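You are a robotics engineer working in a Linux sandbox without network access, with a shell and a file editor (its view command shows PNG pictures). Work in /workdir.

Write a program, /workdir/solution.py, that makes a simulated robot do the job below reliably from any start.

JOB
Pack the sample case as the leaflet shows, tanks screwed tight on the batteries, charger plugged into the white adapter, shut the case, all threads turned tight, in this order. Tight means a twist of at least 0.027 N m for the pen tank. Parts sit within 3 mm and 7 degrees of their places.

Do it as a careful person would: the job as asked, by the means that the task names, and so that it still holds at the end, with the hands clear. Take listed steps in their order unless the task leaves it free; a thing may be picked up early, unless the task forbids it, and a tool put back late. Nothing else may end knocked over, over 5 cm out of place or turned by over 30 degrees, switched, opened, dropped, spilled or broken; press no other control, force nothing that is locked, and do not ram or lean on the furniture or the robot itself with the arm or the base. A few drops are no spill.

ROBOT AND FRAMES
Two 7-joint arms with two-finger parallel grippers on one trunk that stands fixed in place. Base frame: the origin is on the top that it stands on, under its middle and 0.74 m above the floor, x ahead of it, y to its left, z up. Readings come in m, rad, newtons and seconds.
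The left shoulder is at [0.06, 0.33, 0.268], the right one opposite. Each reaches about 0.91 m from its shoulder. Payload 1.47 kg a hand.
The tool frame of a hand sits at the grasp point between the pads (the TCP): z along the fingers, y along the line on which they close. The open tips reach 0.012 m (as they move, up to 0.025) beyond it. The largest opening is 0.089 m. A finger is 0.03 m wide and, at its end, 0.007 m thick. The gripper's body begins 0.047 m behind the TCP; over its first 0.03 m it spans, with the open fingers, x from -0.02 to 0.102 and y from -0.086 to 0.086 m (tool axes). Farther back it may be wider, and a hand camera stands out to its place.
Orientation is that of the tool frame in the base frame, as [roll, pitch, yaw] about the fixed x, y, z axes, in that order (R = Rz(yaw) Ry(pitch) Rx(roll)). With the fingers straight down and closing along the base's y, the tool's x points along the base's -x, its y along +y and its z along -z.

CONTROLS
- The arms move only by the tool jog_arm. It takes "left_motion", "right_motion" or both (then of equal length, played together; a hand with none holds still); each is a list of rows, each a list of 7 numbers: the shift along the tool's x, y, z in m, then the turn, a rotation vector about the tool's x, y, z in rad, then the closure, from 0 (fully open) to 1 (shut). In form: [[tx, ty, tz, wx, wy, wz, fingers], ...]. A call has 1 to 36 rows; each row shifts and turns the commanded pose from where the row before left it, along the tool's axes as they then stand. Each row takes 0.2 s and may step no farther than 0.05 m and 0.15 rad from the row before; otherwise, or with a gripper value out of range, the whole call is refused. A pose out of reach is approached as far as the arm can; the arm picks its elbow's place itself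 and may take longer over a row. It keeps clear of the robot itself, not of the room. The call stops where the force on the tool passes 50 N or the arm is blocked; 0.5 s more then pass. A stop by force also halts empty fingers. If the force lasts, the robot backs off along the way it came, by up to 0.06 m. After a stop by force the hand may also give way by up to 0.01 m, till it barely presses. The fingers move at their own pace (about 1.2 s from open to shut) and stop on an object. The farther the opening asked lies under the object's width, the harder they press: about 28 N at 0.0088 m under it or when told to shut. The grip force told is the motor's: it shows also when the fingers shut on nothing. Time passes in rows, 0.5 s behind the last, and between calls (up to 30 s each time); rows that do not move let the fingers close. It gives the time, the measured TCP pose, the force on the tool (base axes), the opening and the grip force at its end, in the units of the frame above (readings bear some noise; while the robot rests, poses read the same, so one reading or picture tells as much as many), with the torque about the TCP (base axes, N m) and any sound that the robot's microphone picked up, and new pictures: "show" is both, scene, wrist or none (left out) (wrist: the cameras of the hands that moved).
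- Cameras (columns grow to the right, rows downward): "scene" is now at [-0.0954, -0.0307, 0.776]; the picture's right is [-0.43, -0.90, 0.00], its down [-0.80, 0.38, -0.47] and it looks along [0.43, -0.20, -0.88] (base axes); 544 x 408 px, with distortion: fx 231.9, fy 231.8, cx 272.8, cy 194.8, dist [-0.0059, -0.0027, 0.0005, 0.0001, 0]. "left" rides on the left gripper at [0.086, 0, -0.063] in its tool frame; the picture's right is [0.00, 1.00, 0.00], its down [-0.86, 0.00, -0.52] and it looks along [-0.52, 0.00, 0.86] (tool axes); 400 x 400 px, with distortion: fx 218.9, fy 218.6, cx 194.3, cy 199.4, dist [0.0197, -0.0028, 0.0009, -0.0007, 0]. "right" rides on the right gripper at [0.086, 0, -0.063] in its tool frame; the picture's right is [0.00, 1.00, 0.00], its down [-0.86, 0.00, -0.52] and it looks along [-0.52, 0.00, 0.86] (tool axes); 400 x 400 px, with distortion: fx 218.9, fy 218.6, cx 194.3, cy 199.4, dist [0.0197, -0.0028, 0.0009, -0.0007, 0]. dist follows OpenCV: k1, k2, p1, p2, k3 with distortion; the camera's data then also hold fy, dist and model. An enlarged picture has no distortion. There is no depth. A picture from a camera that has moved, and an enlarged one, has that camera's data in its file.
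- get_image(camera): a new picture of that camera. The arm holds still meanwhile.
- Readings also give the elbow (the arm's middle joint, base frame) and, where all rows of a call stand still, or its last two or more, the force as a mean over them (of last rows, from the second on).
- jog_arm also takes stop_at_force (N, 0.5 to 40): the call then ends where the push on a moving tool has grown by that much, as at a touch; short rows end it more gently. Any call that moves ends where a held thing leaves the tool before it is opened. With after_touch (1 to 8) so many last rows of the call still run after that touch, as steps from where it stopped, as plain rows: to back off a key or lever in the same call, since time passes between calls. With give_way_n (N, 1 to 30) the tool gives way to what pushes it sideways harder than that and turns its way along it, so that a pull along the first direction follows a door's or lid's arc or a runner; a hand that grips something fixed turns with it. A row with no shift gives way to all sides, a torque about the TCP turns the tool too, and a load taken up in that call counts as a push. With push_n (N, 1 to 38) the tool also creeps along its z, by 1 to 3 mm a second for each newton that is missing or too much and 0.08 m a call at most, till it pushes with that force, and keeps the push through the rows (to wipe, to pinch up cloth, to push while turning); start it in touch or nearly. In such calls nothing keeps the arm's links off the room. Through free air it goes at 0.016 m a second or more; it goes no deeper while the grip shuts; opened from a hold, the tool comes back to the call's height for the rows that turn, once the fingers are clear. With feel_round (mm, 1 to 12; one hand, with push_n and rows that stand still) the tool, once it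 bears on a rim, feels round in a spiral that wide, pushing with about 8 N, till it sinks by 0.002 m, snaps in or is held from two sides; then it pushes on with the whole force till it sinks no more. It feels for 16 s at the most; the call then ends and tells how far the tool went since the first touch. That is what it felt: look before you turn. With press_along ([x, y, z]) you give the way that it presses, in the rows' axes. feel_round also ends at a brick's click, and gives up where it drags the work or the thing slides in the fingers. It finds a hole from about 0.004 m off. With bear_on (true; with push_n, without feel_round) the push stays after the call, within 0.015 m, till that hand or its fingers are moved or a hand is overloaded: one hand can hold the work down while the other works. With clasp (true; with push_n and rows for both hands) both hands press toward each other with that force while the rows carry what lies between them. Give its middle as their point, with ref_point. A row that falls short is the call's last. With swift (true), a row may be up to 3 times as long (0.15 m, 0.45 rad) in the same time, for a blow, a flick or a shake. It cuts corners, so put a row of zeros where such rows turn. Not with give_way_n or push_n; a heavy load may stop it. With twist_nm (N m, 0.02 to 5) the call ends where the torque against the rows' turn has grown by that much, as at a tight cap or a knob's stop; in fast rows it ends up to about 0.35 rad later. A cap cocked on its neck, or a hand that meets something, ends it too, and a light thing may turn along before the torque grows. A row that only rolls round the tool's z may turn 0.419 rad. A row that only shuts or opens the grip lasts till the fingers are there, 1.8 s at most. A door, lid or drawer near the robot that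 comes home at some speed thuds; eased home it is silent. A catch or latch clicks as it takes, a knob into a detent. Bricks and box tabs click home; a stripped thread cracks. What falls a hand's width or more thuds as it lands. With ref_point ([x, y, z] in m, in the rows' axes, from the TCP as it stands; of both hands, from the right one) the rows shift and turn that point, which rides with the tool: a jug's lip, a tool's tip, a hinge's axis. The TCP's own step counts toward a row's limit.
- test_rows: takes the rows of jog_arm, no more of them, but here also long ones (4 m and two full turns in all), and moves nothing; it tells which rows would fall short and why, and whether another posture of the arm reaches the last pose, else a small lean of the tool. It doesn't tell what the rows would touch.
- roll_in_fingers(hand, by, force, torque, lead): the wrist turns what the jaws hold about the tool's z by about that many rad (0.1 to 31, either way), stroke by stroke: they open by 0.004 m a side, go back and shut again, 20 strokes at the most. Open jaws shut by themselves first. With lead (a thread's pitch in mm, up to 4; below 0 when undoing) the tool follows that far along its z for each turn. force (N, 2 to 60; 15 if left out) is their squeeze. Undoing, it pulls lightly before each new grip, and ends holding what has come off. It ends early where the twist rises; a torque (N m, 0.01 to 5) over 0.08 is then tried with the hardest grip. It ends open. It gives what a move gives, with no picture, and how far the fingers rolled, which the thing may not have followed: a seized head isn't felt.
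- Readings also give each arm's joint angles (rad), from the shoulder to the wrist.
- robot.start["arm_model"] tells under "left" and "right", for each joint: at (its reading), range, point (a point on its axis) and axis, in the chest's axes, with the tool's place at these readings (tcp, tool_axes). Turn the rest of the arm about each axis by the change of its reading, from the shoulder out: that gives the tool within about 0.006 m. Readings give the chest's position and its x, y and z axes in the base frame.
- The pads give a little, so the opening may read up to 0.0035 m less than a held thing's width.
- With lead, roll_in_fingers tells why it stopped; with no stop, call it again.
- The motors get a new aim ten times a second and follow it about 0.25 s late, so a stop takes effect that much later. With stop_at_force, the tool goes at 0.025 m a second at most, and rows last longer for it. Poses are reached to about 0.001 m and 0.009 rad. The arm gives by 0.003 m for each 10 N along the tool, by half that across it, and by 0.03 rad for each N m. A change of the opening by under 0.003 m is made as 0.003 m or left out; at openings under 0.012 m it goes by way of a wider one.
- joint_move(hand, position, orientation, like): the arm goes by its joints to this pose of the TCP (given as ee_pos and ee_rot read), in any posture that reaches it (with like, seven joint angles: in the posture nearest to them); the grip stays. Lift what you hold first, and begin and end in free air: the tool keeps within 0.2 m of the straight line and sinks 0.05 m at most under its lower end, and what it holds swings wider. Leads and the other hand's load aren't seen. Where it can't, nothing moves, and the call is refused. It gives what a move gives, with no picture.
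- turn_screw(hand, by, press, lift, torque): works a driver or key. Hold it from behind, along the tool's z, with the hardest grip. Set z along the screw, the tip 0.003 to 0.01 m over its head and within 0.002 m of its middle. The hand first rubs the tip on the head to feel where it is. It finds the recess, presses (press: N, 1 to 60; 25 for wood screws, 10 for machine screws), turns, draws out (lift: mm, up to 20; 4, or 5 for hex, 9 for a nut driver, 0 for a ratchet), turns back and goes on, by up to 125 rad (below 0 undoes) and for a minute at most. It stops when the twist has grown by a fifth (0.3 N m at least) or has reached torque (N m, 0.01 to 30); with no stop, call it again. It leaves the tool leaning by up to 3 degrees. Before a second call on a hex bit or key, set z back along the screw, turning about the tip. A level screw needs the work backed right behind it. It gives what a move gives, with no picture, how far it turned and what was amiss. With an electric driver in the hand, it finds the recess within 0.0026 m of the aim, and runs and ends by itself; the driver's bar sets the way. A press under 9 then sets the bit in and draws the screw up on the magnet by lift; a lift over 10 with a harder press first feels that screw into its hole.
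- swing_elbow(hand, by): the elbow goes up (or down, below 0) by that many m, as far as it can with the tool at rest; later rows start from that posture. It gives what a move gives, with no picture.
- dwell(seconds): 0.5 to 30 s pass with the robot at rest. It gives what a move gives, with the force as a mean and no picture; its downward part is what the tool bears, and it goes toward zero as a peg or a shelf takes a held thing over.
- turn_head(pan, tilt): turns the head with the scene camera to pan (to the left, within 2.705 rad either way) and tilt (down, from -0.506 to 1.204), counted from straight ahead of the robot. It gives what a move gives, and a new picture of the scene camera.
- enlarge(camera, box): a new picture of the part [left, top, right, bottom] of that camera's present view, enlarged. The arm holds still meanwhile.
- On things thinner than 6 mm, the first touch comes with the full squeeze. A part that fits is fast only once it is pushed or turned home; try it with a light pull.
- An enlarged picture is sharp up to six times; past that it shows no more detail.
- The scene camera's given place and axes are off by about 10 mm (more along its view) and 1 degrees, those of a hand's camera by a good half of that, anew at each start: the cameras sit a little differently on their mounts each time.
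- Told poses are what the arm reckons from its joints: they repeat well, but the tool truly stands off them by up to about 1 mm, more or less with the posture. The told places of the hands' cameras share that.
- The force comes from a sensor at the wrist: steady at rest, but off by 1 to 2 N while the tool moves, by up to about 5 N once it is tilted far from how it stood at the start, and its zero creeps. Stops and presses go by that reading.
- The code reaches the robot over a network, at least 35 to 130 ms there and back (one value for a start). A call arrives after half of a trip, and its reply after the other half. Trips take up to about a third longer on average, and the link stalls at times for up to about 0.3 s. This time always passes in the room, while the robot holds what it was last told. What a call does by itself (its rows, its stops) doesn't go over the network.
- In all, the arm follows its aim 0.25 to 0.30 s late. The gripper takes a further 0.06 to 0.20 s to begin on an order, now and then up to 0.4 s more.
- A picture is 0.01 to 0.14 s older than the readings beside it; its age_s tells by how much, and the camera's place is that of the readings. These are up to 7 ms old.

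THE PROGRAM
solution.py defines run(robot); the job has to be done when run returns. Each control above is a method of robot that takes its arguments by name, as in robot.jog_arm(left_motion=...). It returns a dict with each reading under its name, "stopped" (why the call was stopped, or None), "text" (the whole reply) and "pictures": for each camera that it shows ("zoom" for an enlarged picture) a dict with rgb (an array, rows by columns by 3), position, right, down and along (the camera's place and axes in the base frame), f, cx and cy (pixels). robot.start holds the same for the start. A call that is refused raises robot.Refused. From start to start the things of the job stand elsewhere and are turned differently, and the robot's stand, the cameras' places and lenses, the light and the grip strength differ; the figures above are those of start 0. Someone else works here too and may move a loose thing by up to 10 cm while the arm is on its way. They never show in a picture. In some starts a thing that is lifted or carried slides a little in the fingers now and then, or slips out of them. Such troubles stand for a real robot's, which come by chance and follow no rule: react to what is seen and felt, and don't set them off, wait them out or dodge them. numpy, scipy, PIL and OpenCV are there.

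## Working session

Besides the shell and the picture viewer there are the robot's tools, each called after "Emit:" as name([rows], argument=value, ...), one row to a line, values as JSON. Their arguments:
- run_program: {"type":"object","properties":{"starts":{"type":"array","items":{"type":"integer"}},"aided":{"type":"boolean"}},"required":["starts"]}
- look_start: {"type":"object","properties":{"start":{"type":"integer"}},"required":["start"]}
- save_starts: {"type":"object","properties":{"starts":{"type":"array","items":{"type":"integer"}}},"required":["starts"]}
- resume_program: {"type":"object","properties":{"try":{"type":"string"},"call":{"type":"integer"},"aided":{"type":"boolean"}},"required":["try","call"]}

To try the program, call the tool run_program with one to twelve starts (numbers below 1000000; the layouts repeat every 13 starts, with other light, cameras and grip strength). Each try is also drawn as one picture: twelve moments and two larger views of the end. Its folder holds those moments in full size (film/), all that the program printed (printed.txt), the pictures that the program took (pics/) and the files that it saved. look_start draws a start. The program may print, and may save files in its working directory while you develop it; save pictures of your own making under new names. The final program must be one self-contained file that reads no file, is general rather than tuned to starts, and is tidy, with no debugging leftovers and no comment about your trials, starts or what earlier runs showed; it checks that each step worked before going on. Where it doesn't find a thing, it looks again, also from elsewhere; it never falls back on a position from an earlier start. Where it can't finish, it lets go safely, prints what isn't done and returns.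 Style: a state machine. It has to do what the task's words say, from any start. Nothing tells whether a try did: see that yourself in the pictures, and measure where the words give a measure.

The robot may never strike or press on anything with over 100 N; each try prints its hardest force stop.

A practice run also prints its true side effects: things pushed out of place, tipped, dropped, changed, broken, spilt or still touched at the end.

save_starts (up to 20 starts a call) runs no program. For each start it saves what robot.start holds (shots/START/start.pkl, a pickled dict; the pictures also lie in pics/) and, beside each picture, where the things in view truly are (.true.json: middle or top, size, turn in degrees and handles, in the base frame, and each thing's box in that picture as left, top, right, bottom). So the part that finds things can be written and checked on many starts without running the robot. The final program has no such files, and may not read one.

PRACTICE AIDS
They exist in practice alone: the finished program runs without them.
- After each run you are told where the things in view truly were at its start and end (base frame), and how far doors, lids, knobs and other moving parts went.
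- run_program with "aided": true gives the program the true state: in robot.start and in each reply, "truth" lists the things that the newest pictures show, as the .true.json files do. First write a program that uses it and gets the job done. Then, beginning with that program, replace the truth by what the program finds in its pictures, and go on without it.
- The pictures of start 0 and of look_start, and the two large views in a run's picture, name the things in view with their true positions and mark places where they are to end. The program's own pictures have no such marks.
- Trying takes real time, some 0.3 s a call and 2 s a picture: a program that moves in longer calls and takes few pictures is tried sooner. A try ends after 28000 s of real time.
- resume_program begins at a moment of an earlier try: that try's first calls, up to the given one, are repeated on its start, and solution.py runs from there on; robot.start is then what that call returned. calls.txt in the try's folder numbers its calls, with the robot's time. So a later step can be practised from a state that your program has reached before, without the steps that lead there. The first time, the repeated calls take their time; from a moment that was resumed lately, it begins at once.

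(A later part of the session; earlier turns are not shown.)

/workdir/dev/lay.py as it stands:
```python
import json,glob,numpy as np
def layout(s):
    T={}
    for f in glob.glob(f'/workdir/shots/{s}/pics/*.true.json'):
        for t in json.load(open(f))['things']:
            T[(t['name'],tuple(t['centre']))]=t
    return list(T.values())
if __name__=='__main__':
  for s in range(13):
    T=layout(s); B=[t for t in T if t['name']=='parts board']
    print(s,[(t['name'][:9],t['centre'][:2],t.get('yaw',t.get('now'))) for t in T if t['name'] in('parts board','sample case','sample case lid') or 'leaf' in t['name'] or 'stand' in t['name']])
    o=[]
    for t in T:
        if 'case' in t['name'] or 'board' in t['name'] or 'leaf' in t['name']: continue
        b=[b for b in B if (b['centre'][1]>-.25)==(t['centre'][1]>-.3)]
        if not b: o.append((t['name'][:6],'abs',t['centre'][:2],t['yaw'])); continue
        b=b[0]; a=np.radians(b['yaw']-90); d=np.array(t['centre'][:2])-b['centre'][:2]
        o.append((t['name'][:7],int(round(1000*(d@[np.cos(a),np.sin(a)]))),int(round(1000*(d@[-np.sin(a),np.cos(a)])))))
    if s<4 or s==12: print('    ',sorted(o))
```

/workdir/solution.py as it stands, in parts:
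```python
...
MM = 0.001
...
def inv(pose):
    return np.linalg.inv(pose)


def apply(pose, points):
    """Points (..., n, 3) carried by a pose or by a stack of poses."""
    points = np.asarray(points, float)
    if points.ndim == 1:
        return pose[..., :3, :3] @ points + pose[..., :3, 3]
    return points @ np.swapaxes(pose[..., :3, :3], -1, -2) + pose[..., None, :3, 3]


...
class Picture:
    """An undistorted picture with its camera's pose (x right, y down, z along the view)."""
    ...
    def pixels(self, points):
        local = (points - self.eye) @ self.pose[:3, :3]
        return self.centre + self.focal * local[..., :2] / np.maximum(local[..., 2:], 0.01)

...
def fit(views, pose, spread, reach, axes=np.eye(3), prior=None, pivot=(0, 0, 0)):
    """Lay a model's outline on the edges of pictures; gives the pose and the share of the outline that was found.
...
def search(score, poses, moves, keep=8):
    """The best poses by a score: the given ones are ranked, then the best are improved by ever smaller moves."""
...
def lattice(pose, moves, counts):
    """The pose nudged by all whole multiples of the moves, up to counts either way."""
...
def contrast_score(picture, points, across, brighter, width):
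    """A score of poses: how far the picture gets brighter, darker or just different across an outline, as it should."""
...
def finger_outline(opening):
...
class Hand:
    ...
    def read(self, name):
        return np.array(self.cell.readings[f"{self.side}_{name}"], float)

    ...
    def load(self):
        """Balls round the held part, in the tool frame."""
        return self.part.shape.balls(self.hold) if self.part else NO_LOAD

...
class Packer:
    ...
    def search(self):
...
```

```bash
cd /workdir; cat src/i_handling.py src/j_pens.py
```

```text
# ---------------------------------------------------------------- picking and placing

LIFT = 0.05
PLAY = 0.004
LEAST_EFFORT, GOOD_COST, FAIR_COST = 0.3, 4.0, 8.0


def effort(hand, grip, pose, load=NO_LOAD):
    """How awkward it is for a hand to come down with a grip on a part at this pose; infinite where it cannot."""
    tool, planner = pose @ grip.pose, hand.planner(grip.width + 2 * PLAY, load, other_parked=True)
    found = planner.postures([raised(tool, LIFT), tool], CHOICE_MARGIN)
    return found[0][0] if found else np.inf


def from_above(tool):
    return tool[2, 2] < -np.cos(66 * DEG)


def squeeze(cell, part, tool, width):
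    """How far the fingers would cut into other things as they shut on a part."""
    clutter, fingers = cell.clutter(part), finger_balls(width + 2 * PLAY)
    centres, rounding = apply(tool, fingers[:, :3]), 3 * MM
    plates = [tool @ shift(0, side * (width / 2 + 0.0055), finger_tip(width) - 0.015) for side in (1, -1)]
    gaps = [box_distance(plate, np.array([0.016, 0.0055, 0.015]) - rounding, clutter[:, :3]) - rounding - clutter[:, 3]
            for plate in plates]
    gaps += [box_distance(*box, centres) - fingers[:, 3] for box in cell.floors()]
    return -np.concatenate(gaps).min(initial=0)


def taking_effort(hand, part, grip, pose):
    """The effort to take a part; it is greater where the fingers find little room or have failed before."""
    tool = pose @ grip.pose
    if not from_above(tool):
        return np.inf
    failures = sum(close_by(tool, failure, 0.012, 15 * DEG) for failure in part.failures)
    return effort(hand, grip, pose) + (squeeze(hand.cell, part, tool, grip.width) / (1.5 * MM)) ** 2 + 4 * failures


def bringing_effort(hand, part, grip, goals):
    load = part.shape.balls(inv(grip.pose))
    return sum(effort(hand, grip, goal, load) for goal in goals)


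def choose_grip(hands, part, pose, goals):
    """The cost, hand, grip and pose of the best way to take a part and bring it to each of the goals.

    A part that looks the same when it is rolled may be taken as if it were.
    """
    best = np.inf, None, None, None
    rolls = (0, 45, -45, 90, -90, 135, -135, 180) if part.stands else (0,) if part.is_round else (0, 180)
    for grip, hand in itertools.product(part.grips, hands):
        cost = grip.drawback + 0.5 * hands.index(hand)
        if cost + LEAST_EFFORT < best[0]:
            cost += bringing_effort(hand, part, grip, goals)
        for roll in rolls:
            rolled, total = pose @ turn(x=roll * DEG), cost + 1.5 * abs(roll) * DEG * part.stands
            if total + LEAST_EFFORT < best[0]:
                total += taking_effort(hand, part, grip, rolled)
                best = min(best, (total, hand, grip, rolled), key=lambda option: option[0])
    return best


def choose_detour(finder, hands, part, takers, goals):
    """The hand, grip and resting place that bring a part nearer to where a taker has a fitting grip on it."""
    def next_cost(rest):
        if part.uprightness(rest) == 1:
            return choose_grip(takers, part, rest, goals)[0]
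        return min((2 * taking_effort(hand, part, grip, rest) for grip, stance in part.spare_grips(rest)
                    for hand in hands if part.uprightness(stance) > part.uprightness(rest)), default=np.inf)

    options = [(grip.drawback + taking_effort(hand, part, grip, part.pose) - 3 * part.uprightness(stance),
                hand, grip, stance) for grip, stance in part.spare_grips(part.pose) for hand in hands]
    options = sorted((option for option in options if np.isfinite(option[0])), key=lambda option: option[0])
    for (_, hand, grip, stance), limit in itertools.product(options[:8], (GOOD_COST, FAIR_COST)):
        for rest in finder.resting_places(part, stance, part.centre):
            if bringing_effort(hand, part, grip, [rest]) < limit / 2 and next_cost(rest) < limit:
                return hand, grip, rest
    return None


def pick(cell, hand, part, grip, set_down=None):
    hand.other.park()
    hand.open_to(grip.width + 2 * PLAY)
    part.failures.append(part.pose @ grip.pose)
    hand.reach([[raised(part.pose @ grip.pose, LIFT), part.pose @ grip.pose]], load=NO_LOAD)
    cell.measure_resting(part, cell.view_of(hand, part))
    tool = part.pose @ grip.pose
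    hand.move(raised(tool, 0.025))
    hand.settle(raised(tool, 0.02), (0, 0, 0.02), 0.6 * MM)
    part.level_known = False
    if hand.move(raised(hand.aim, -0.02), 0.025, stop_at_force=6):
        if hand.tool[2, 3] - tool[2, 3] > 3 * MM:
            raise Trouble(f"the {hand.side} hand met something on its way to the {part.name}")
        hand.move(raised(hand.aim, MM))
    hand.grasp(part, part.pose, grip.width)
    part.level_known, hand.set_down = True, set_down
    part.failures.pop()
    lift(hand)


def lift(hand):
    hand.move(raised(hand.aim, LIFT), 0.05)
    hand.entry = hand.aim


def put_down(cell, hand, goals):
    """Lower the held part at the first of the poses that can be reached, until it rests there."""
    part, tools = hand.part, (goal @ inv(hand.hold) for goal in goals)
    hand.other.park()
    goal = hand.reach([raised(tool, LIFT), tool] for tool in tools if from_above(tool))[1] @ hand.hold
    cell.check_hold(hand)
    tool = goal @ inv(hand.hold)
    hand.creep(raised(tool, 0.012), "the table")
    if not hand.move(raised(tool, -0.008), 0.006, stop_at_force=3):
        raise Trouble(f"the {part.name} found no rest")
    hand.release(PLAY)
    part.pose, part.level_known = goal, True
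    part.known = part.shape.size[0] < 0.05 or not on_end(goal)
    lift(hand)


def finger_depth(cell, hand, tool):
    """How deep the finger tips would be in the foam at this pose, where it has no opening for them."""
    corners = [(x, side * (hand.opening / 2 + 0.0035), finger_tip(hand.opening) - 0.004)
               for x in (-0.012, 0.012) for side in (-1, 1)]
    corners = apply(inv(cell.case) @ tool, corners)
    return np.max(0.004 - corners[in_pockets(corners) == 0, 2], initial=0)


def place(cell, hand):
    """Lower the held part into its pocket; where it bears on the rim, try a little to the sides."""
    part = hand.part
    hand.other.park()
    tool = cell.case @ part.seat @ inv(hand.hold)
    hand.reach([[raised(tool, LIFT), tool]])
    depth = FOAM_TOP - part.shape.points(cell.case @ part.seat)[:, 2].min()
    cell.check_case(hand)
    seat = cell.case @ part.seat
    for height in (depth + 0.012, depth + 0.003):
        cell.check_hold(hand)
        hand.creep(raised(seat @ inv(hand.hold), height), "the case")
    tool, middle = seat @ inv(hand.hold), apply(hand.hold, part.shape.middle)
    ahead = unit(seat[:3, 2 if part.stands else 0] * (1, 1, 0))
    for forth, aside in ((0, 0), (1, 0), (-1, 0), (0, 1), (0, -1), (2, 0), (-2, 0)):
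        hand.settle(shift(*0.8 * MM * (forth * ahead + aside * np.cross(UP, ahead))) @ raised(tool, height), middle)
        hand.move(raised(hand.aim, -height - MM), 0.008, stop_at_force=4)
        short = (apply(hand.tool, middle) - apply(tool, middle))[2]
        cell.note("seat", part.name, (apply(hand.tool, middle) - apply(tool, middle)) @ cell.case[:3, :3] / MM, hand.read("wrist_force"), "fd", finger_depth(cell, hand, tool) / MM)
        if short < max(0.55 * depth, min(finger_depth(cell, hand, tool) + MM, depth - 3 * MM)):
            hand.release(2.5 * MM)
            part.packed = True
            lift(hand)
            hand.open_to(hand.opening + 0.035)
            return check_seat(cell, hand.look(part.shape.points(seat), 0.012), part)
    raise Trouble(f"the {part.name} does not go into its pocket")


def check_seat(cell, picture, part):
    """Make sure that a part lies in its pocket; if it does not, it counts as still to be found and packed."""
    seat, screen = cell.case @ part.seat, cell.screen(part)

    def hidden(eye, points):
        return screen(eye, points) | (points[:, 2] < seat[2, 3] - part.seat[2, 3] - 1.5 * MM)

    pose, share = fit([(picture, shape_outline(part.shape, hidden))], seat,
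                      [2 * MM, 2 * MM, 0.05 * MM, 0.002, 0.002, 0.04], 2 * MM, pivot=part.shape.middle)
    error = offset(seat @ shift(*part.shape.middle), pose @ shift(*part.shape.middle))
    cell.note("seated", part.name, 0, share, error[:3] @ cell.case[:3, :3] / MM, error[3:] @ cell.case[:3, :3] / DEG)
    if share < 0.3 or np.linalg.norm(error[:3]) > 4 * MM or angle_between(pose[:3, 0], seat[:3, 0]) > 7 * DEG:
        part.packed = part.known = False
        raise Trouble(f"the {part.name} does not lie in its pocket")


# ---------------------------------------------------------------- screwing a tank on a battery

# Where the hands meet: the pose of the thread, with the pen's axis rising toward the left hand.
MEETINGS = [shift(x, y, 0.1) @ turn(z=90 * DEG) @ turn(y=-35 * DEG) for x, y in ((0.34, 0), (0.37, 0), (0.38, -0.1))]
MOUTHPIECE = 0.009
# The left hand on a tank's mouthpiece, its z along the tank and its camera to one side.
END_GRIP = shift(0.0487 + finger_tip(MOUTHPIECE)) @ frame((0, 0, 0), (0, 1, 0), (-1, 0, 0))
CAMERA_SWEEP = np.array([(0.093 * np.cos(angle), 0.093 * np.sin(angle), -0.075, 0.021) for angle in SIDES[::3]])
FIRST_TURN = 3.0
GIVE_PER_NEWTON = 0.7 * MM
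THREAD_PITCH_MM = 0.5
TIGHT_NM = 0.05


class PenShop:
    """The right hand holds a battery, the left hand screws a tank on it."""

    def __init__(self, cell):
        self.cell, self.left, self.right = cell, cell.hands["left"], cell.hands["right"]

    def meet(self, swing):
        """The right hand presents its part, and the left hand lines up behind it with room to roll by an angle."""
        left, right = self.left, self.right
        left.park()
        for meeting in MEETINGS:
            try:
                right.reach([[meeting @ inv(right.hold)]], ROUTE_MARGIN)
                self.cell.check_hold(right)
                goal = right.held @ END_GRIP
                poses = [goal @ shift(z=-0.03), goal, goal @ turn(z=swing / 2), goal @ turn(z=swing)]
                return left.reach([poses], 4 * MM, load=CAMERA_SWEEP if swing else NO_LOAD)
            except NoWay:
                continue
        raise Trouble("the hands find no place to meet")

    def reach_mouthpiece(self):
        """Bring the left fingers round the mouthpiece of what the right hand holds; gives that thing's pose."""
        left, right = self.left, self.right
        left.open_to(0.04)
        self.meet(FIRST_TURN if right.part.loose else 0.0)
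        left.creep(right.held @ END_GRIP @ shift(z=-0.005), "the mouthpiece")
        pose = self.cell.sight(left.look(TANK.points(right.held), 0.012), right)
        left.open_to(MOUTHPIECE + 2 * PLAY)
        left.settle(pose @ END_GRIP, apply(inv(END_GRIP), (0.05, 0, 0)))
        return pose

    def hand_over(self):
        left, right = self.left, self.right
        pose = self.reach_mouthpiece()
        left.grasp(right.part, pose, MOUTHPIECE)
        right.release(0.008)
        right.move(right.aim @ shift(z=-0.04))
        left.entry, right.entry = left.aim, right.aim
        left.hold = aligned(left.hold, inv(END_GRIP))
        self.cell.check_hold(left)

    def joined_pose(self):
        """Where the left hand has to bring the tank; each camera sees the other hand's part from the side."""
        cell, left, right = self.cell, self.left, self.right
        for hand in (left, right):
            cell.check_hold(hand)
        battery_view = left.look(apply(right.held, [(0, 0, 0), (-0.05, 0, 0)]), 0.016)
        tank_view = right.look(apply(left.held, [(0, 0, 0), (0.05, 0, 0)]), 0.016)
        battery, tank = cell.sight(battery_view, right), cell.sight(tank_view, left)
        misfit = combine([(battery_view.eye, left.held, aligned(battery, left.held)),
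                          (tank_view.eye, tank, aligned(right.held, tank))])
        self.cell.note("misfit", misfit[:3] @ right.held[:3, :3] / MM, misfit[3:] @ right.held[:3, :3] / DEG)
        return nudge(left.held, misfit)

    def twist(self, angle):
        left = self.left
        left.follow([left.aim @ left.hold @ turn(x=-part) @ inv(left.hold) for part in np.linspace(0, angle, 22)[1:]])

    def strain(self, axis, unloaded, force, steps):
        """Move the tank along the axis until the resting hand is pulled with about this force; gives the pull."""
        for step in range(steps + 1):
            pull = (self.right.read("wrist_force") - unloaded) @ axis
            self.cell.note("strain", force, pull, (self.left.held[:3, 3] - self.right.held[:3, 3]) @ axis / MM)
            if step == steps or abs(force - pull) < 0.8:
                return pull
            self.left.move(shift(*GIVE_PER_NEWTON * (force - pull) * axis) @ self.left.aim, 0.01)

    def start_thread(self):
        """Set the tank on the battery and turn it until it holds there by itself."""
        left, right = self.left, self.right
        self.meet(FIRST_TURN)
        joined = aligned(right.held, left.held)
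        for _ in range(3):
            left.creep(joined @ shift(0.022) @ inv(left.hold), "the battery")
            joined = self.joined_pose()
            if close_by(left.held, joined @ shift(0.022), 2 * MM, 2.5 * DEG):
                break
        axis, unloaded = joined[:3, 0], right.read("wrist_force")
        for aside in np.array([(0, 0), (1, 0), (-1, 0), (0, 1), (0, -1)]) * 1.3 * MM:
            left.settle(joined @ shift(0.006, *aside) @ inv(left.hold), left.hold[:3, 3])
            touched = left.move(shift(*-0.009 * axis) @ left.aim, 0.006, stop_at_force=2.5)
            self.cell.note("touch", touched, apply(inv(joined), left.held[:3, 3]) / MM, left.read("wrist_force"))
            if touched and (left.held[:3, 3] - joined[:3, 3]) @ axis < 2.8 * MM:
                break
        else:
            raise Trouble("the tank's stud does not go into the battery")
        self.strain(axis, unloaded, -4.0, 3)
        self.twist(FIRST_TURN)
        self.cell.note("turned", apply(inv(joined), left.held[:3, 3]) / MM, left.read("wrist_force"), left.read("ft_torque"))
        holds = self.strain(axis, unloaded, 2.4, 4) > 1.4
        self.strain(axis, unloaded, 0.0, 1)
        if not holds:
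            self.twist(-FIRST_TURN)
            raise Trouble("the tank's thread did not take")
        pose = left.held
        left.release(PLAY)
        right.part.join_mate()
        right.part.loose = True
        left.move(aligned(pose, left.tool @ inv(END_GRIP)) @ END_GRIP, 0.02)

    def tighten(self):
        left, pen = self.left, self.right.part
        if np.linalg.norm(left.tool[:3, 3] - (self.right.held @ END_GRIP)[:3, 3]) > 0.008:
            self.reach_mouthpiece()
        for _ in range(5):
            stopped = left.act("roll_in_fingers", hand="left", by=15.0, force=15, torque=TIGHT_NM, lead=THREAD_PITCH_MM)
            self.cell.note("rolled", self.cell.readings["fingers rolled"], left.opening)
            if stopped and float(self.cell.readings["fingers rolled"]) < 0.3:
                pen.loose = False
                break
        left.open_to(0.025)
        left.move(left.aim @ shift(z=-0.035))
        left.entry = left.aim
        if pen.loose:
            raise Trouble(f"the tank does not get tight on the {pen.name}")


# ---------------------------------------------------------------- plugging the charger in

PLUG_LENGTH = 0.0099
PLUGGING_SPOT = np.array([0.33, 0.24])


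def side_views(hand, socket):
    """The poses from which a hand's camera sees the standing adapter's narrow side."""
    across = heading(socket[:3, 1] * np.sign(socket[1, 1]) * -hand.arm.mirror)
    return [[hand.viewing(socket[:3, 3], distance, across + swing * DEG, slant * DEG)]
            for swing in (0, 20, -20, 35, -35) for distance, slant in ((0.26, 55), (0.32, 55), (0.32, 40))]


def standing_places(finder, charger):
    """Poses of the adapter, socket up, at which one hand can plug the charger in while the other one looks on."""
    cell = finder.cell
    ways = [(hand, grip) for hand in cell.hands.values() for grip in charger.grips
            if np.isfinite(bringing_effort(hand, charger, grip, [cell.case @ charger.seat]))]
    for stand in finder.resting_places(charger.mate, inv(UPRIGHT), PLUGGING_SPOT, (-40, 0, 40), count=10):
        for hand, grip in ways:
            onlooker = hand.other.planner(FULL_OPENING, other_parked=True)
            if (bringing_effort(hand, charger, grip, [stand]) < 1.5
                    and any(onlooker.postures(poses) for poses in side_views(hand.other, stand))):
                yield stand
                break


def sight_plug(cell, hand):
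    """Find how the held charger stands to the socket. Its own camera cannot tell its tilt, so both cameras look."""
    adapter, other = hand.part.mate, hand.other
    both = np.vstack([CHARGER.points(hand.held), ADAPTER.points(adapter.pose)])
    side_view = other.look(both, 0.012)
    cell.measure_resting(adapter, (side_view, cell.screen(adapter)))
    from_side = side_view.eye, cell.sight(side_view, hand), adapter.pose
    own_view = hand.look(both, 0.012)
    cell.measure_held(hand, own_view)
    cell.measure_resting(adapter, (own_view, cell.screen(adapter)))
    misfit = combine([from_side, (own_view.eye, hand.held, adapter.pose)])
    cell.note("plug misfit", misfit[:3] @ adapter.pose[:3, :3] / MM, misfit[3:] @ adapter.pose[:3, :3] / DEG)
    hand.hold = inv(hand.tool) @ nudge(adapter.pose, -misfit)


def plug_in(cell, hand):
    """Push the held charger down into the adapter, which stands on the table with its socket up."""
    charger, adapter, other = hand.part, hand.part.mate, hand.other
    other.park()
    tool, height = adapter.pose @ inv(hand.hold), 0.013
    hand.reach([[raised(tool, 0.035), tool]])
    cell.measure_resting(adapter, cell.view_of(hand, adapter))
    hand.creep(raised(adapter.pose @ inv(hand.hold), 0.025), "the adapter")
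    other.open_to(FULL_OPENING)
    other.reach(side_views(other, adapter.pose), ROUTE_MARGIN)
    sight_plug(cell, hand)
    socket = adapter.pose
    for aside, forth in ((0, 0), (0, 1), (0, -1), (1, 0), (-1, 0), (0, 2), (0, -2)):
        tool = socket @ shift(0, 0.7 * MM * aside, 0.7 * MM * forth) @ inv(hand.hold)
        hand.settle(raised(tool, height), apply(hand.hold, (PLUG_LENGTH, 0, 0)), 0.25 * MM)
        hand.move(raised(hand.aim, 0.004 - height), 0.005, stop_at_force=5)
        cell.note("entered", apply(inv(socket), hand.held[:3, 3]) / MM, hand.read("wrist_force"))
        if hand.held[2, 3] - socket[2, 3] < PLUG_LENGTH - 1.7 * MM:
            break
    else:
        raise Trouble("the plug does not find the socket")
    cell.sounds.clear()
    for force in (18, 26):
        hand.move(raised(hand.aim, -0.018), 0.008, stop_at_force=force)
        cell.note("pushed", apply(inv(socket), hand.held[:3, 3]) / MM, hand.read("wrist_force"), cell.sounds)
        if cell.sounds or hand.held[2, 3] - socket[2, 3] < MM:
            charger.join_mate()
            return lift(hand)
    raise Trouble("the plug does not go home")


# ---------------------------------------------------------------- the lid

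PUSH_POINT = 0.158
ROOMY_LID, WIDE_LID = 85 * DEG, 94 * DEG


def open_lid(cell):
    """Ease back a lid that leans over the rear pockets, with the edge of the shut fingers on its rim."""
    def pusher(angle, aside):
        rim = apply(cell.lid(angle), (LID_LENGTH, aside, 0))
        leaning = pointing_down(heading(cell.case[:3, 0]), 105 * DEG - cell.lid_angle)
        return shift(*rim) @ leaning @ shift(0.0155, 0, 0.014 - finger_tip(0))

    angles = np.r_[cell.lid_angle - 10 * DEG, np.arange(WIDE_LID, cell.lid_angle - 2 * DEG, -1.5 * DEG)[::-1]]
    strokes = [[pusher(angle, aside) for angle in angles] for aside in (0.05, 0.09)]
    hand = cell.hands["left"]
    hand.other.park()
    hand.open_to(0)
    stroke = hand.reach(strokes, walls=ROOM)
    cell.lid_angle, cell.case_known = None, False
    hand.follow(stroke[1:], stop_at_force=6)
    cell.note("opened", hand.read("wrist_force"))
    hand.back_out()


def lid_pusher(cell, angle, lean, aside, gap=0.0):
    """The pose in which a rounded corner of the shut fingers lies on the lid's top, or their edge on its rim."""
    into = max(angle + lean - 90 * DEG, 0)
    standoff = LID_THICKNESS + gap + (0.004 + (LID_LENGTH - PUSH_POINT) * np.sin(into)) / np.cos(into)
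    corner = apply(cell.lid(angle), (PUSH_POINT, aside, standoff))
    return shift(*corner) @ pointing_down(heading(cell.case[:3, 0]), lean) @ shift(-0.012, 0, 0.004 - finger_tip(0))


def lid_stroke(cell, lean, aside):
    """The poses from over the lid's back, down behind it and along its arc until it is shut."""
    behind = lid_pusher(cell, cell.lid_angle, lean, aside, 0.018)
    angles = [angle for angle in np.r_[111:20:-3, 20:1:-1] * DEG if angle < cell.lid_angle]
    return [raised(behind, 0.04), behind] + [lid_pusher(cell, angle, lean, aside) for angle in angles + [0.0]]


def choose_lid_stroke(cell):
    """The hand and the stroke that leave the most room; a push near the lid's middle is preferred."""
    options = []
    for hand in cell.hands.values():
        planner = hand.planner(MM, other_parked=True, walls=ROOM)
        for lean, aside in itertools.product(np.array([20, 30, 40]) * DEG, (0, 0.05, 0.1)):
            stroke = lid_stroke(cell, lean, aside)
            options += [(cost + 6 * aside + lean, hand, stroke)
                        for cost, _ in planner.postures(stroke[:2] + stroke[2::4], CHOICE_MARGIN)[:1]]
    return [option[1:] for option in sorted(options, key=lambda option: option[0])]


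def shut_lid(cell):
    """Reach behind the lid, ease it down along its arc and press it home; the catch is heard and the height is felt."""
    for hand, stroke in choose_lid_stroke(cell):
        hand.other.park()
        hand.open_to(0)
        try:
            hand.reach([stroke[:2] + stroke[2::4]], walls=ROOM)
            break
        except NoWay:
            continue
    else:
        raise Trouble("no hand gets behind the lid")
    _, behind, *arc, shut = stroke
    cell.lid_angle = None
    hand.creep(behind, "the back of the lid")
    if not (arc and hand.follow(arc, stop_at_force=10)):
        hand.move(raised(shut, -0.006), 0.008, stop_at_force=10)
    gap = hand.tool[2, 3] - shut[2, 3]
    cell.note("lid", hand.side, apply(inv(cell.case), shut[:3, 3]), gap / MM, cell.sounds, hand.read("wrist_force"))
    lift(hand)
    if abs(gap) > 2.5 * MM or not any("click" in sound for sound in cell.sounds):
        raise Trouble("the lid did not shut")
    cell.lid_angle = 0.0
```

```bash
cd /workdir; cat src/m_machine.py; cat dev/probe.py dev/drop.py
```

```text
# ---------------------------------------------------------------- the state machine

TRIES_PER_ITEM, STEPS_PER_ITEM = 12, 120
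# Besides a failed step, a picture that gives the arithmetic nothing to work on.
MISHAPS = Trouble, ValueError, IndexError, cv2.error


class State(Enum):
    SET_UP = auto()
    SURVEY = auto()
    PLAN = auto()
    SEARCH = auto()
    FIND_LID = auto()
    OPEN_LID = auto()
    PINPOINT = auto()
    PICK = auto()
    PUT_DOWN = auto()
    HAND_OVER = auto()
    START_THREAD = auto()
    TIGHTEN = auto()
    STAND_UP = auto()
    PLUG_IN = auto()
    PLACE = auto()
    INSPECT = auto()
    SHUT = auto()
    RECOVER = auto()
    FINISH = auto()


class Packer:
    """Each state is the method of its name and gives the next state. PLAN reads the next step from what is known.

    item is the thing that is next in the leaflet's order, and part the one that is being handled for it.
    """

    def __init__(self, robot):
        self.cell = Cell(robot)
        self.finder, self.pens = Finder(self.cell), PenShop(self.cell)
        self.hands = self.left, self.right = self.cell.hands["left"], self.cell.hands["right"]
        self.calibrated, self.surveyed, self.inspected, self.is_shut = set(), False, False, False
        self.item = self.part = None
        self.stands, self.steps, self.troubles = [], [], []

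    def run(self):
        state = State.SET_UP
        while state is not State.FINISH:
            step = self.item, state
            self.steps.append(step)
            try:
                state = getattr(self, state.name.lower())()
            except MISHAPS as trouble:
                print(f"{state.name}: {trouble}")
                self.troubles.append(step)
                state = State.RECOVER
            tries, steps = (sum(item is self.item for item, _ in record) for record in (self.troubles, self.steps))
            if tries >= TRIES_PER_ITEM or steps >= STEPS_PER_ITEM:
                state = State.FINISH
        self.finish()

    def set_up(self):
        for hand in (self.right, self.left):
            if hand not in self.calibrated:
                hand.park(np.add(PARKING[hand.side], (0, 0, 0, 0, 0, 0, 0.4 * len(self.troubles) % 1.5)))
                hand.calibrate()
                self.calibrated.add(hand)
        return State.SURVEY

    def survey(self):
        self.finder.find_parts([self.finder.visit(*view) for view in VIEWS[:4]], GOOD_MERIT, on_racks=True)
        self.surveyed = True
        return State.PLAN

    def plan(self):
        cell = self.cell
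        if not self.surveyed:
            return State.SET_UP
        self.item = item = next((item for item in cell.items if not item.packed), None)
        if not cell.case_known or self.finder.missing():
            return State.SEARCH
        if cell.lid_angle is None:
            return State.FIND_LID
        lid_in_way = item and cell.lid_angle < ROOMY_LID
        if lid_in_way and self.left.part is None and self.steps.count((item, State.OPEN_LID)) < 2:
            return State.OPEN_LID
        if not all(part.level_known for part in cell.parts):
            return State.PINPOINT
        if any(hand.part and hand.set_down is not None for hand in self.hands):
            return State.PUT_DOWN
        if item is None:
            return State.SHUT if self.inspected else State.INSPECT
        mate = item.mate
        mate_waits = mate and not (self.left.part is mate if mate.is_round else self.stands_ready(mate))
        self.part = part = mate if mate_waits else item
        if not cell.holder(part):
            return State.PICK
        if mate_waits:
            return State.HAND_OVER if mate.is_round else State.STAND_UP
        if mate:
            return State.START_THREAD if mate.is_round else State.PLUG_IN
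        return State.TIGHTEN if item.loose else State.PLACE

    def search(self):
        cell, finder = self.cell, self.finder
        lost = [None if cell.case_known else cell.case] + [part.pose for part in finder.missing()]
        hints = [pose[:2, 3] for pose in lost if pose is not None]
        views = []
        for view in sorted(VIEWS, key=lambda view: np.linalg.norm(hints[0] - view[:2])) if hints else VIEWS[::-1]:
            views.append(finder.visit(*view))
            finder.find_parts(views[-1:], GOOD_MERIT)
            if len(views) in (3, len(VIEWS)):
                finder.find_parts(views, FAIR_MERIT if len(views) == 3 else SLIGHT_MERIT)
            if cell.case_known and not finder.missing():
                return State.PLAN
        names = [part.name for part in finder.missing()] + ([] if cell.case_known else ["case"])
        raise Trouble("not found: " + ", ".join(names))

    def find_lid(self):
        """Measure the lid's angle. While the case can be looked into, it is inspected anew before it is shut."""
        self.finder.find_lid()
        self.inspected &= self.cell.lid_angle < 65 * DEG
        return State.PLAN

    def open_lid(self):
        open_lid(self.cell)
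        return State.PLAN

    def pinpoint(self):
        """Find how a stray part lies; it may have fallen right into its pocket."""
        part = next(part for part in self.cell.parts if not part.level_known)
        self.finder.pinpoint(part)
        if part in self.cell.items and not (part.mate or part.loose):
            seat = part.alike(self.cell.case @ part.seat, part.pose)
            part.packed = any(close_by(part.pose @ turn(x=roll), seat, 2.5 * MM, 4 * DEG) for roll in (0, np.pi))
        return State.PLAN

    def stands_ready(self, adapter):
        return not self.cell.holder(adapter) and any(close_by(adapter.pose @ turn(x=roll), stand, 0.02, 20 * DEG)
                                                     for stand in self.stands for roll in (0, np.pi))

    def errand(self):
        """Which hands may take the present part, the likelier first, and where they then have to bring it."""
        item, part = self.item, self.part
        hands = [self.left, self.right] if part.centre[1] > -0.25 else [self.right, self.left]
        seat = self.cell.case @ item.seat
        if item.loose or item.mate and item.is_round:
            return [self.right], [MEETINGS[0], seat] if part is item else [MEETINGS[0]]
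        if part is not item:
            self.stands = list(itertools.islice(standing_places(self.finder, item), 4))
            return hands, self.stands[:1]
        return hands, [item.mate.pose, seat] if item.mate else [seat]

    def pick(self):
        """Take the part with a grip that serves its errand; if there is none, take it to put it down where there is."""
        part, (takers, goals) = self.part, self.errand()
        free = [hand for hand in self.hands if hand.part is None]
        cost, hand, grip, pose = choose_grip([hand for hand in takers if hand in free], part, part.pose, goals)
        self.cell.note("pick", part.name, hand and hand.side, grip and part.grips.index(grip), cost)
        if cost > FAIR_COST and any(taker.part for taker in takers):
            for taker in takers:
                taker.set_down = []
        elif cost > FAIR_COST and (detour := choose_detour(self.finder, free, part, takers, goals)):
            hand, grip, rest = detour
            self.cell.note("detour", hand.side, grip.width, rest[:3, 3], rest[:3, 0])
            pick(self.cell, hand, part, grip, set_down=[rest])
        elif hand:
            part.pose = pose
            pick(self.cell, hand, part, grip)
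        else:
            raise Trouble(f"no grip suits the {part.name}")
        return State.PLAN

    def empty(self, hand):
        """Put the held part down: at a preferred pose, else on bare table nearby, as upright as the grip allows."""
        part, preferred, hand.set_down = hand.part, hand.set_down or [], []
        stances = [turn(x=quarter * 90 * DEG) for quarter in range(4)] + [UPRIGHT, inv(UPRIGHT)]
        anywhere = (rest for stance in sorted(stances, key=lambda stance: -part.uprightness(stance))
                    if from_above(stance @ inv(hand.hold))
                    for rest in self.finder.resting_places(part, stance, hand.held[:3, 3]))
        put_down(self.cell, hand, itertools.chain(preferred, anywhere))

    def put_down(self):
        self.empty(next(hand for hand in self.hands if hand.part and hand.set_down is not None))
        return State.PLAN

    def hand_over(self):
        self.pens.hand_over()
        return State.PLAN

    def start_thread(self):
        self.pens.start_thread()
        return State.PLAN

    def tighten(self):
        self.pens.tighten()
        return State.PLAN

    def stand_up(self):
        put_down(self.cell, self.cell.holder(self.part), self.stands)
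        return State.PLAN

    def plug_in(self):
        plug_in(self.cell, self.cell.holder(self.part))
        return State.PLAN

    def place(self):
        place(self.cell, self.cell.holder(self.part))
        return State.PLAN

    def inspect(self):
        cell = self.cell
        picture = self.finder.look_at(cell.case[:3, 3], (0.2, 0.25), heading(cell.case[:3, 0]), (15, 25, 35)).overview()
        cell.measure_case(picture)
        for item in cell.items:
            check_seat(cell, picture, item)
        cell.sounds.clear()
        self.inspected = True
        return State.PLAN

    def shut(self):
        shut_lid(self.cell)
        self.is_shut = True
        return State.FINISH

    def recover(self):
        """Back the hands out of what they were doing. A step that fails time and again is begun with a new grip."""
        again = self.troubles.count(self.troubles[-1]) % 2 == 0
        for hand in self.hands:
            hand.back_out()
            if again and hand.set_down is None and not (hand is self.left and hand.part and hand.part.shape is TANK):
                hand.set_down = []
        return State.PLAN

    def finish(self):
        for step, hand in itertools.product((Hand.back_out, self.let_go, Hand.park), self.hands):
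            try:
                step(hand)
            except MISHAPS as trouble:
                print(f"FINISH: {trouble}")
        undone = [f"the {item.name} is not packed" for item in self.cell.items if not item.packed]
        undone += [] if self.is_shut else ["the case is not shut"]
        print("Not done: " + "; ".join(undone) if undone else "The case is packed and shut.")

    def let_go(self, hand):
        if hand.part:
            self.empty(hand)


def run(robot):
    Packer(robot).run()
import pickle as _pk, sys as _sys, time as _tm
np.set_printoptions(precision=2,suppress=True,linewidth=170)
_log=dict(n=0,calls=0,t0=_tm.time(),truth=None,t=0,pend=None); _f=open('log.txt','w')
def _say(*a): print(*[round(float(x),2) if isinstance(x,(float,np.floating)) else x for x in a],file=_f,flush=True)
Cell.note=lambda self,*a: _say('    v%d'%_log['n'],*a)
_call=Cell.call
def _flush(c):
    if _log['pend']:
        d=_log['pend']; _log['pend']=None; W=c.whereabouts()
        d.update(case=c.case,parts={p.name:(W.get(p),p.packed,p in c.items and p.mate is None) for p in c.parts}); _pk.dump(d,open('v%03d.pkl'%d['n'],'wb'))
def _c(self,control,**k):
    if control!='enlarge' or _log['pend']: _flush(self)
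    r=_call(self,control,**k); _log['calls']+=1; _log['t']=r.get('t',_log['t']); _log['cell']=self
    if r.get('truth'): _log['truth']=r['truth']
    if r.get('stopped') and 'asked' not in r['stopped']: _say('    [%d] stop %s: %s'%(_log['calls'],control,r['stopped'][:250]))
    if 'heard' in r: _say('    [%d] heard %s'%(_log['calls'],r['heard']))
    return r
Cell.call=_c
_dev=Hand.develop
def _d(self,shot):
    p=_dev(self,shot)
    if self.grey is None and _sys._getframe(1).f_code.co_name=='overview': return p
    pass; c=self.cell; _flush(c); _log['n']+=1
    _log['pend']=dict(n=_log['n'],shot={**shot,"rgb":np.clip(shot["rgb"],0,255).astype(np.uint8)},pose=p.pose,grey=0.0 if self.grey is None else self.grey,side=self.side,tool=self.tool,opening=self.opening,truth=_log['truth'],by=_sys._getframe(2).f_code.co_name,
      hands={s:(h.tool,h.opening,h.part and h.part.name,h.hold) for s,h in c.hands.items()},call=_log['calls'])
    return p
Hand.develop=_d
def _wrap(name):
    f=getattr(Packer,name)
    def g(self):
        _say('%s %s [call %d, t %.0f, real %.0f]'%(name.upper(),self.part.name if self.part else '',_log['calls'],_log['t'],_tm.time()-_log['t0']))
        try: return f(self)
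        except Trouble as e: _say('  TROUBLE',e,'[call %d]'%_log['calls']); raise
        except Exception: import traceback; _say('  TROUBLE EXC',traceback.format_exc()[-700:]); raise
        finally: _flush(self.cell)
    setattr(Packer,name,g)
for _s in State:
    if _s.name not in('PLAN','END'): _wrap(_s.name.lower())
_mh=Cell.measure_held
def _mh2(self,hand,picture):
    try: _mh(self,hand,picture)
    finally:
        if _log['truth']:
            c=apply(hand.held,hand.part.shape.middle); t=min(_log['truth'],key=lambda t:np.linalg.norm(c-t['centre']))
            _say('        true',t['name'][:12],(t['centre']-c)@hand.tool[:3,:3]*1e3,'tilt',t.get('tilt'),'vs',np.degrees(np.arccos(abs(hand.held[2,0]))))
Cell.measure_held=_mh2
_rec=Packer.recover
Packer.recover=lambda self: State.FINISH if len(self.troubles)>=_log.get("max",10) else _rec(self)
_fin=Packer.finish
def _finish(self):
    if _log['truth'] and self.cell.case is not None:
        for t in _log['truth']:
            d=apply(inv(self.cell.case),t['centre'])*1000
            if abs(d[0])<90 and abs(d[1])<125: _say('   ',t['name'],d,t.get('yaw'),t.get('tilt'))
    return _fin(self)
Packer.finish=_finish
# drop test: DROPS parts per run are let fall somewhere on their way; an item that cannot be recovered is skipped
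_log['max']=99; TRIES_PER_ITEM=7; _D=dict(R=None,plan=None)
_KINDS=[['tank 1','white battery','tank 2','purple battery'],['car adapter','white adapter','charger'],['red bottle','yellow bottle','green bottle','brown bottle'],['tin','coil 1'],['coil 2','coil 3']]
_sw=Hand.swing
def _swing(self,pose,joints):
    if _D['R'] is None:
        R=_D['R']=np.random.default_rng(int(self.cell.robot.start['pictures']['left']['rgb'].sum())); _D['plan']={str(R.choice(k)):R.uniform() for k in _KINDS}; _say('DROPS',_D['plan'])
    p=self.part
    if p and p.name in _D['plan'] and not p.loose and self.set_down is None and _D['R'].uniform()<(.3 if p.mate or 'tank' in p.name else .6):
        q=self.read('joint angles'); q=q+(joints-q)*_D['R'].uniform(.1,1); del _D['plan'][p.name]
        try: _sw(self,self.arm.tool(q),q)
        except Refusal: pass
        _say('DROP',p.name,'joined' if p in self.cell.items and not p.mate else '',self.side,apply(self.held,p.shape.middle),'in case',apply(inv(self.cell.case),apply(self.held,p.shape.middle)))
        _D['last']=p; self.cell.call('jog_arm',**{self.side+'_motion':[[0.]*6+[1-(self.opening+.008)/FULL_OPENING]]}); self.jog([np.zeros(6)])
    return _sw(self,pose,joints)
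Hand.swing=_swing
def run(robot):
    m=Packer(robot); fin=Packer.finish; Packer.finish=lambda s:0; out=[]
    for _ in range(5):
        m.run()
        if m.is_shut or m.item is None: break
        it=m.item; _say('GIVE UP',it.name); out.append(it.name)
        for h in m.hands:
            try: h.back_out(); m.let_go(h)
            except MISHAPS as e: _say('  giveup',e); h.part=None; h.open_to(.04)
        m.cell.items.remove(it); m.item=m.part=None; m.troubles=[]; m.steps=[]
    _say('RESULT',out,m.is_shut); fin(m)
import builtins; print=lambda *a,**k: builtins.print(*a,**k) if k else None
```

```bash
cd /workdir; head -30 runs/038_start69/log.txt | cut -c1-200; head -20 runs/038_start70/log.txt | cut -c1-200; grep -l "make out its fingers" runs/*/log.txt; ls runs/038_start69 | head; ls runs/038_start69/pics | head -30
```

```text
SET_UP  [call 0, t 0, real 0]
DROPS {'white battery': 0.9501855758649833, 'charger': 0.6865796962631203, 'green bottle': 0.8390318425943823, 'tin': 0.43023161185219616, 'coil 3': 0.6696889265978462}
  TROUBLE the left camera does not make out its fingers [call 13]
RECOVER  [call 13, t 17, real 22]
SET_UP  [call 13, t 17, real 22]
  TROUBLE the left camera does not make out its fingers [call 16]
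RECOVER  [call 16, t 19, real 27]
SET_UP  [call 16, t 19, real 27]
  TROUBLE the left camera does not make out its fingers [call 19]
RECOVER  [call 19, t 22, real 30]
SET_UP  [call 19, t 22, real 30]
  TROUBLE the left camera does not make out its fingers [call 22]
RECOVER  [call 22, t 24, real 35]
SET_UP  [call 22, t 24, real 35]
  TROUBLE the left camera does not make out its fingers [call 25]
RECOVER  [call 25, t 27, real 39]
SET_UP  [call 25, t 27, real 39]
  TROUBLE the left camera does not make out its fingers [call 31]
RECOVER  [call 31, t 32, real 47]
SET_UP  [call 31, t 32, real 47]
SURVEY  [call 37, t 38, real 54]
    v15 case 0.99 [ 0.77 -0.72  0.19 -0.1  -0.18 -0.13]
    v15 tags [0.97 0.99 1.   1.  ] [0.   0.89] (13.55, -24.45, -62.5, -100.5) [63.55, 31.55]
    v18 find purple battery [0.74 0.67 0.41 0.39 0.35]
    v18 find tank 1 [0.78 0.76 0.7  0.7  0.7 ]
    v18 find tank 2 [0.76 0.7  0.7  0.7  0.38]
    v18 find red bottle [0.79 0.75 0.75 0.43 0.41]
    v18 find yellow bottle [0.9  0.48 0.46 0.34 0.26]
    v18 find green bottle [0.78 0.41 0.22 0.2  0.19]
    v18 find brown bottle [0.81 0.62 0.62 0.46 0.43]
SET_UP  [call 0, t 0, real 0]
DROPS {'purple battery': 0.3753121563139341, 'car adapter': 0.3609977391047814, 'red bottle': 0.3763816626441501, 'coil 1': 0.702300597374271, 'coil 3': 0.49798666762350563}
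  TROUBLE the left camera does not make out its fingers [call 11]
RECOVER  [call 11, t 14, real 20]
SET_UP  [call 11, t 14, real 20]
  TROUBLE the left camera does not make out its fingers [call 14]
RECOVER  [call 14, t 17, real 24]
SET_UP  [call 14, t 17, real 24]
  TROUBLE the left camera does not make out its fingers [call 17]
RECOVER  [call 17, t 19, real 28]
SET_UP  [call 17, t 19, real 28]
SURVEY  [call 23, t 23, real 36]
    v10 case 0.99 [ 0.02 -0.97  0.01  0.07  0.06  0.06]
    v10 tags [0.96 0.97 0.98 0.99] [0.   0.87] (13.55, -24.45, -62.5, -100.5) [63.55, 31.55]
    v13 find purple battery [0.84 0.84 0.61 0.4  0.39]
    v13 find tank 1 [0.77 0.76 0.58 0.49 0.42]
    v13 find tank 2 [0.76 0.58 0.42 0.35 0.35]
    v13 find red bottle [0.86 0.62 0.62 0.47 0.22]
    v13 find yellow bottle [0.91 0.52 0.47 0.45 0.32]
    v13 find green bottle [0.87 0.85 0.52 0.46 0.26]
runs/038_start69/log.txt
runs/038_start70/log.txt
calls.txt
film
film.png
log.txt
pics
printed.txt
solution.py
v001.pkl
v002.pkl
v003.pkl
000_left.json
000_left.png
000_right.json
000_right.png
000_scene.json
000_scene.png
007_zoom.json
007_zoom.png
009_zoom.json
009_zoom.png
010_zoom.json
010_zoom.png
015_zoom.json
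015_zoom.png
019_zoom.json
019_zoom.png
022_zoom.json
022_zoom.png
026_zoom.json
026_zoom.png
029_zoom.json
029_zoom.png
033_zoom.json
033_zoom.png
035_zoom.json
035_zoom.png
036_zoom.json
036_zoom.png
040_zoom.json
040_zoom.png
```

```bash
cd /workdir; dev/mk.sh; cat dev/mk.sh; cat dev/off.py | head -40; cat > dev/t44.py <<'E'
# calibration replay
import sys,pickle,glob,re
exec(open('solution.py').read())
np.set_printoptions(precision=2,suppress=True,linewidth=170)
import json
def nominal_of(run,side):
    j=json.load(open(f'runs/{run}/pics/000_{side}.json'))
    return j
run=sys.argv[1]; tiles=[]
for n in map(int,sys.argv[2:]):
    d=pickle.load(open(f'runs/{run}/v{n:03d}.pkl','rb'))
    nominal=inv(d['tool'])@d['pose']
    p=Picture(d['shot'],nominal)
    ol=finger_outline(d['opening']); tool=np.eye(4)
    moves = np.eye(6)[:3] * 2 * MM
    score = contrast_score(p, *ol(p, tool), 1.2 * MM)
    P,V=search(score, lattice(tool, moves, (10, 10, 10)), moves)
    t,share=fit([(p,ol)],P[0],[10*MM]*3+[.008]*3,1.5*MM,prior=np.eye(4))
    print(n,d['side'],d['opening'],P[0][:3,3]/MM,V[:3],t[:3,3]/MM,share)
    im=d['shot']['rgb'].copy()
    for q in p.pixels(apply(t,ol(p,t)[0])): cv2.circle(im,tuple(int(x) for x in q),1,(255,0,0),-1)
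    tiles.append(cv2.resize(im,(400,400)))
while len(tiles)%4: tiles.append(0*tiles[0])
cv2.imwrite('pics/m1.png',np.vstack([np.hstack(tiles[i:i+4]) for i in range(0,len(tiles),4)])[...,::-1])
E
python3 dev/t44.py 038_start69 1 2 3 4 5 6 7 8 9 10 11 12
```

```text
#!/bin/sh
cd /workdir; cat src/*.py "$@" > solution.py; python3 -m py_compile solution.py
import os; os.environ['OMP_NUM_THREADS']='1'; os.environ['OPENBLAS_NUM_THREADS']='1'
import glob,pickle,time,sys,json
sys.path.insert(0,'/workdir/dev')
exec(''.join(open(f).read() for f in sorted(glob.glob('/workdir/src/*.py'))))
np.set_printoptions(precision=4,suppress=True,linewidth=170)
from lay import layout
def L(f): return pickle.load(open(f,'rb'))
OFF={'pen tank':None,'plug-in charger':(-16,-75,90),'white mains adapter':(-90,-75,90),'seal tin':(60,55,90),'car adapter':(-95,24,180),
 'purple pen battery':(55,31,90+90),'white pen battery':(105,31,180),'cherry sample bottle':(-56,30,270),'menthol sample bottle':(-56,80,270),'tobacco sample bottle':(-56,-20,270),'vanilla sample bottle':(-56,-70,270)}
def truth(s):
    T=layout(s%13); o={}
    for t in T:
        if t['name']=='sample case': o['case']=shift(*t['centre'][:2],0.026)@turn(z=(t['yaw']-90)*DEG)
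        if OFF.get(t['name']):
            x,y,a=OFF[t['name']]; o['R' if t['centre'][1]<-.3 else 'L']=shift(*t['centre'][:2])@turn(z=(t['yaw']-a)*DEG)@shift(-x*MM,-y*MM)
    return o
1 right 0.0134 [-2. -2. -6.] [1. 1. 1.] [-0.03 -1.15 -8.3 ] 1.0
2 right 0.0883 [ 2. -2. -2.] [1. 1. 1.] [ 2.65 -2.34 -2.5 ] 0.8840579710144928
3 right 0.0883 [ 5.  3. -5.] [1. 1. 1.] [-0.49  0.28  0.52] 0.9571428571428572
4 left 0.0134 [-8. -6. 12.] [1. 1. 1.] [-7.48 -5.21  9.69] 0.6714285714285714
5 left 0.0134 [-8.  -5.5  8.5] [1. 1. 1.] [-7.3  -5.12  6.5 ] 0.6571428571428571
6 left 0.0134 [-6.5 -5.5  7.5] [0.99 0.99 0.99] [-7.47 -5.18  9.66] 0.6714285714285714
7 left 0.0134 [-8.  -4.5 11. ] [0.98 0.98 0.98] [-7.49 -5.17  9.67] 0.6785714285714286
8 left 0.0134 [-10.  -6.  12.] [1. 1. 1.] [-7.46 -5.21  9.66] 0.6785714285714286
9 left 0.0134 [-8.5 -5.   9. ] [0.99 0.99 0.99] [-7.37 -5.11  6.44] 0.7428571428571429
10 left 0.089 [-2.5 -0.5  6. ] [0.97 0.97 0.97] [-0.57 -0.26  3.87] 0.9428571428571428
11 left 0.089 [0. 0. 2.] [1. 1. 1.] [-1.17 -0.38  4.92] 1.0
12 left 0.0141 [-6.5 -5.5  8. ] [1. 1. 1.] [-8.03 -5.18 10.32] 0.9928571428571429
```

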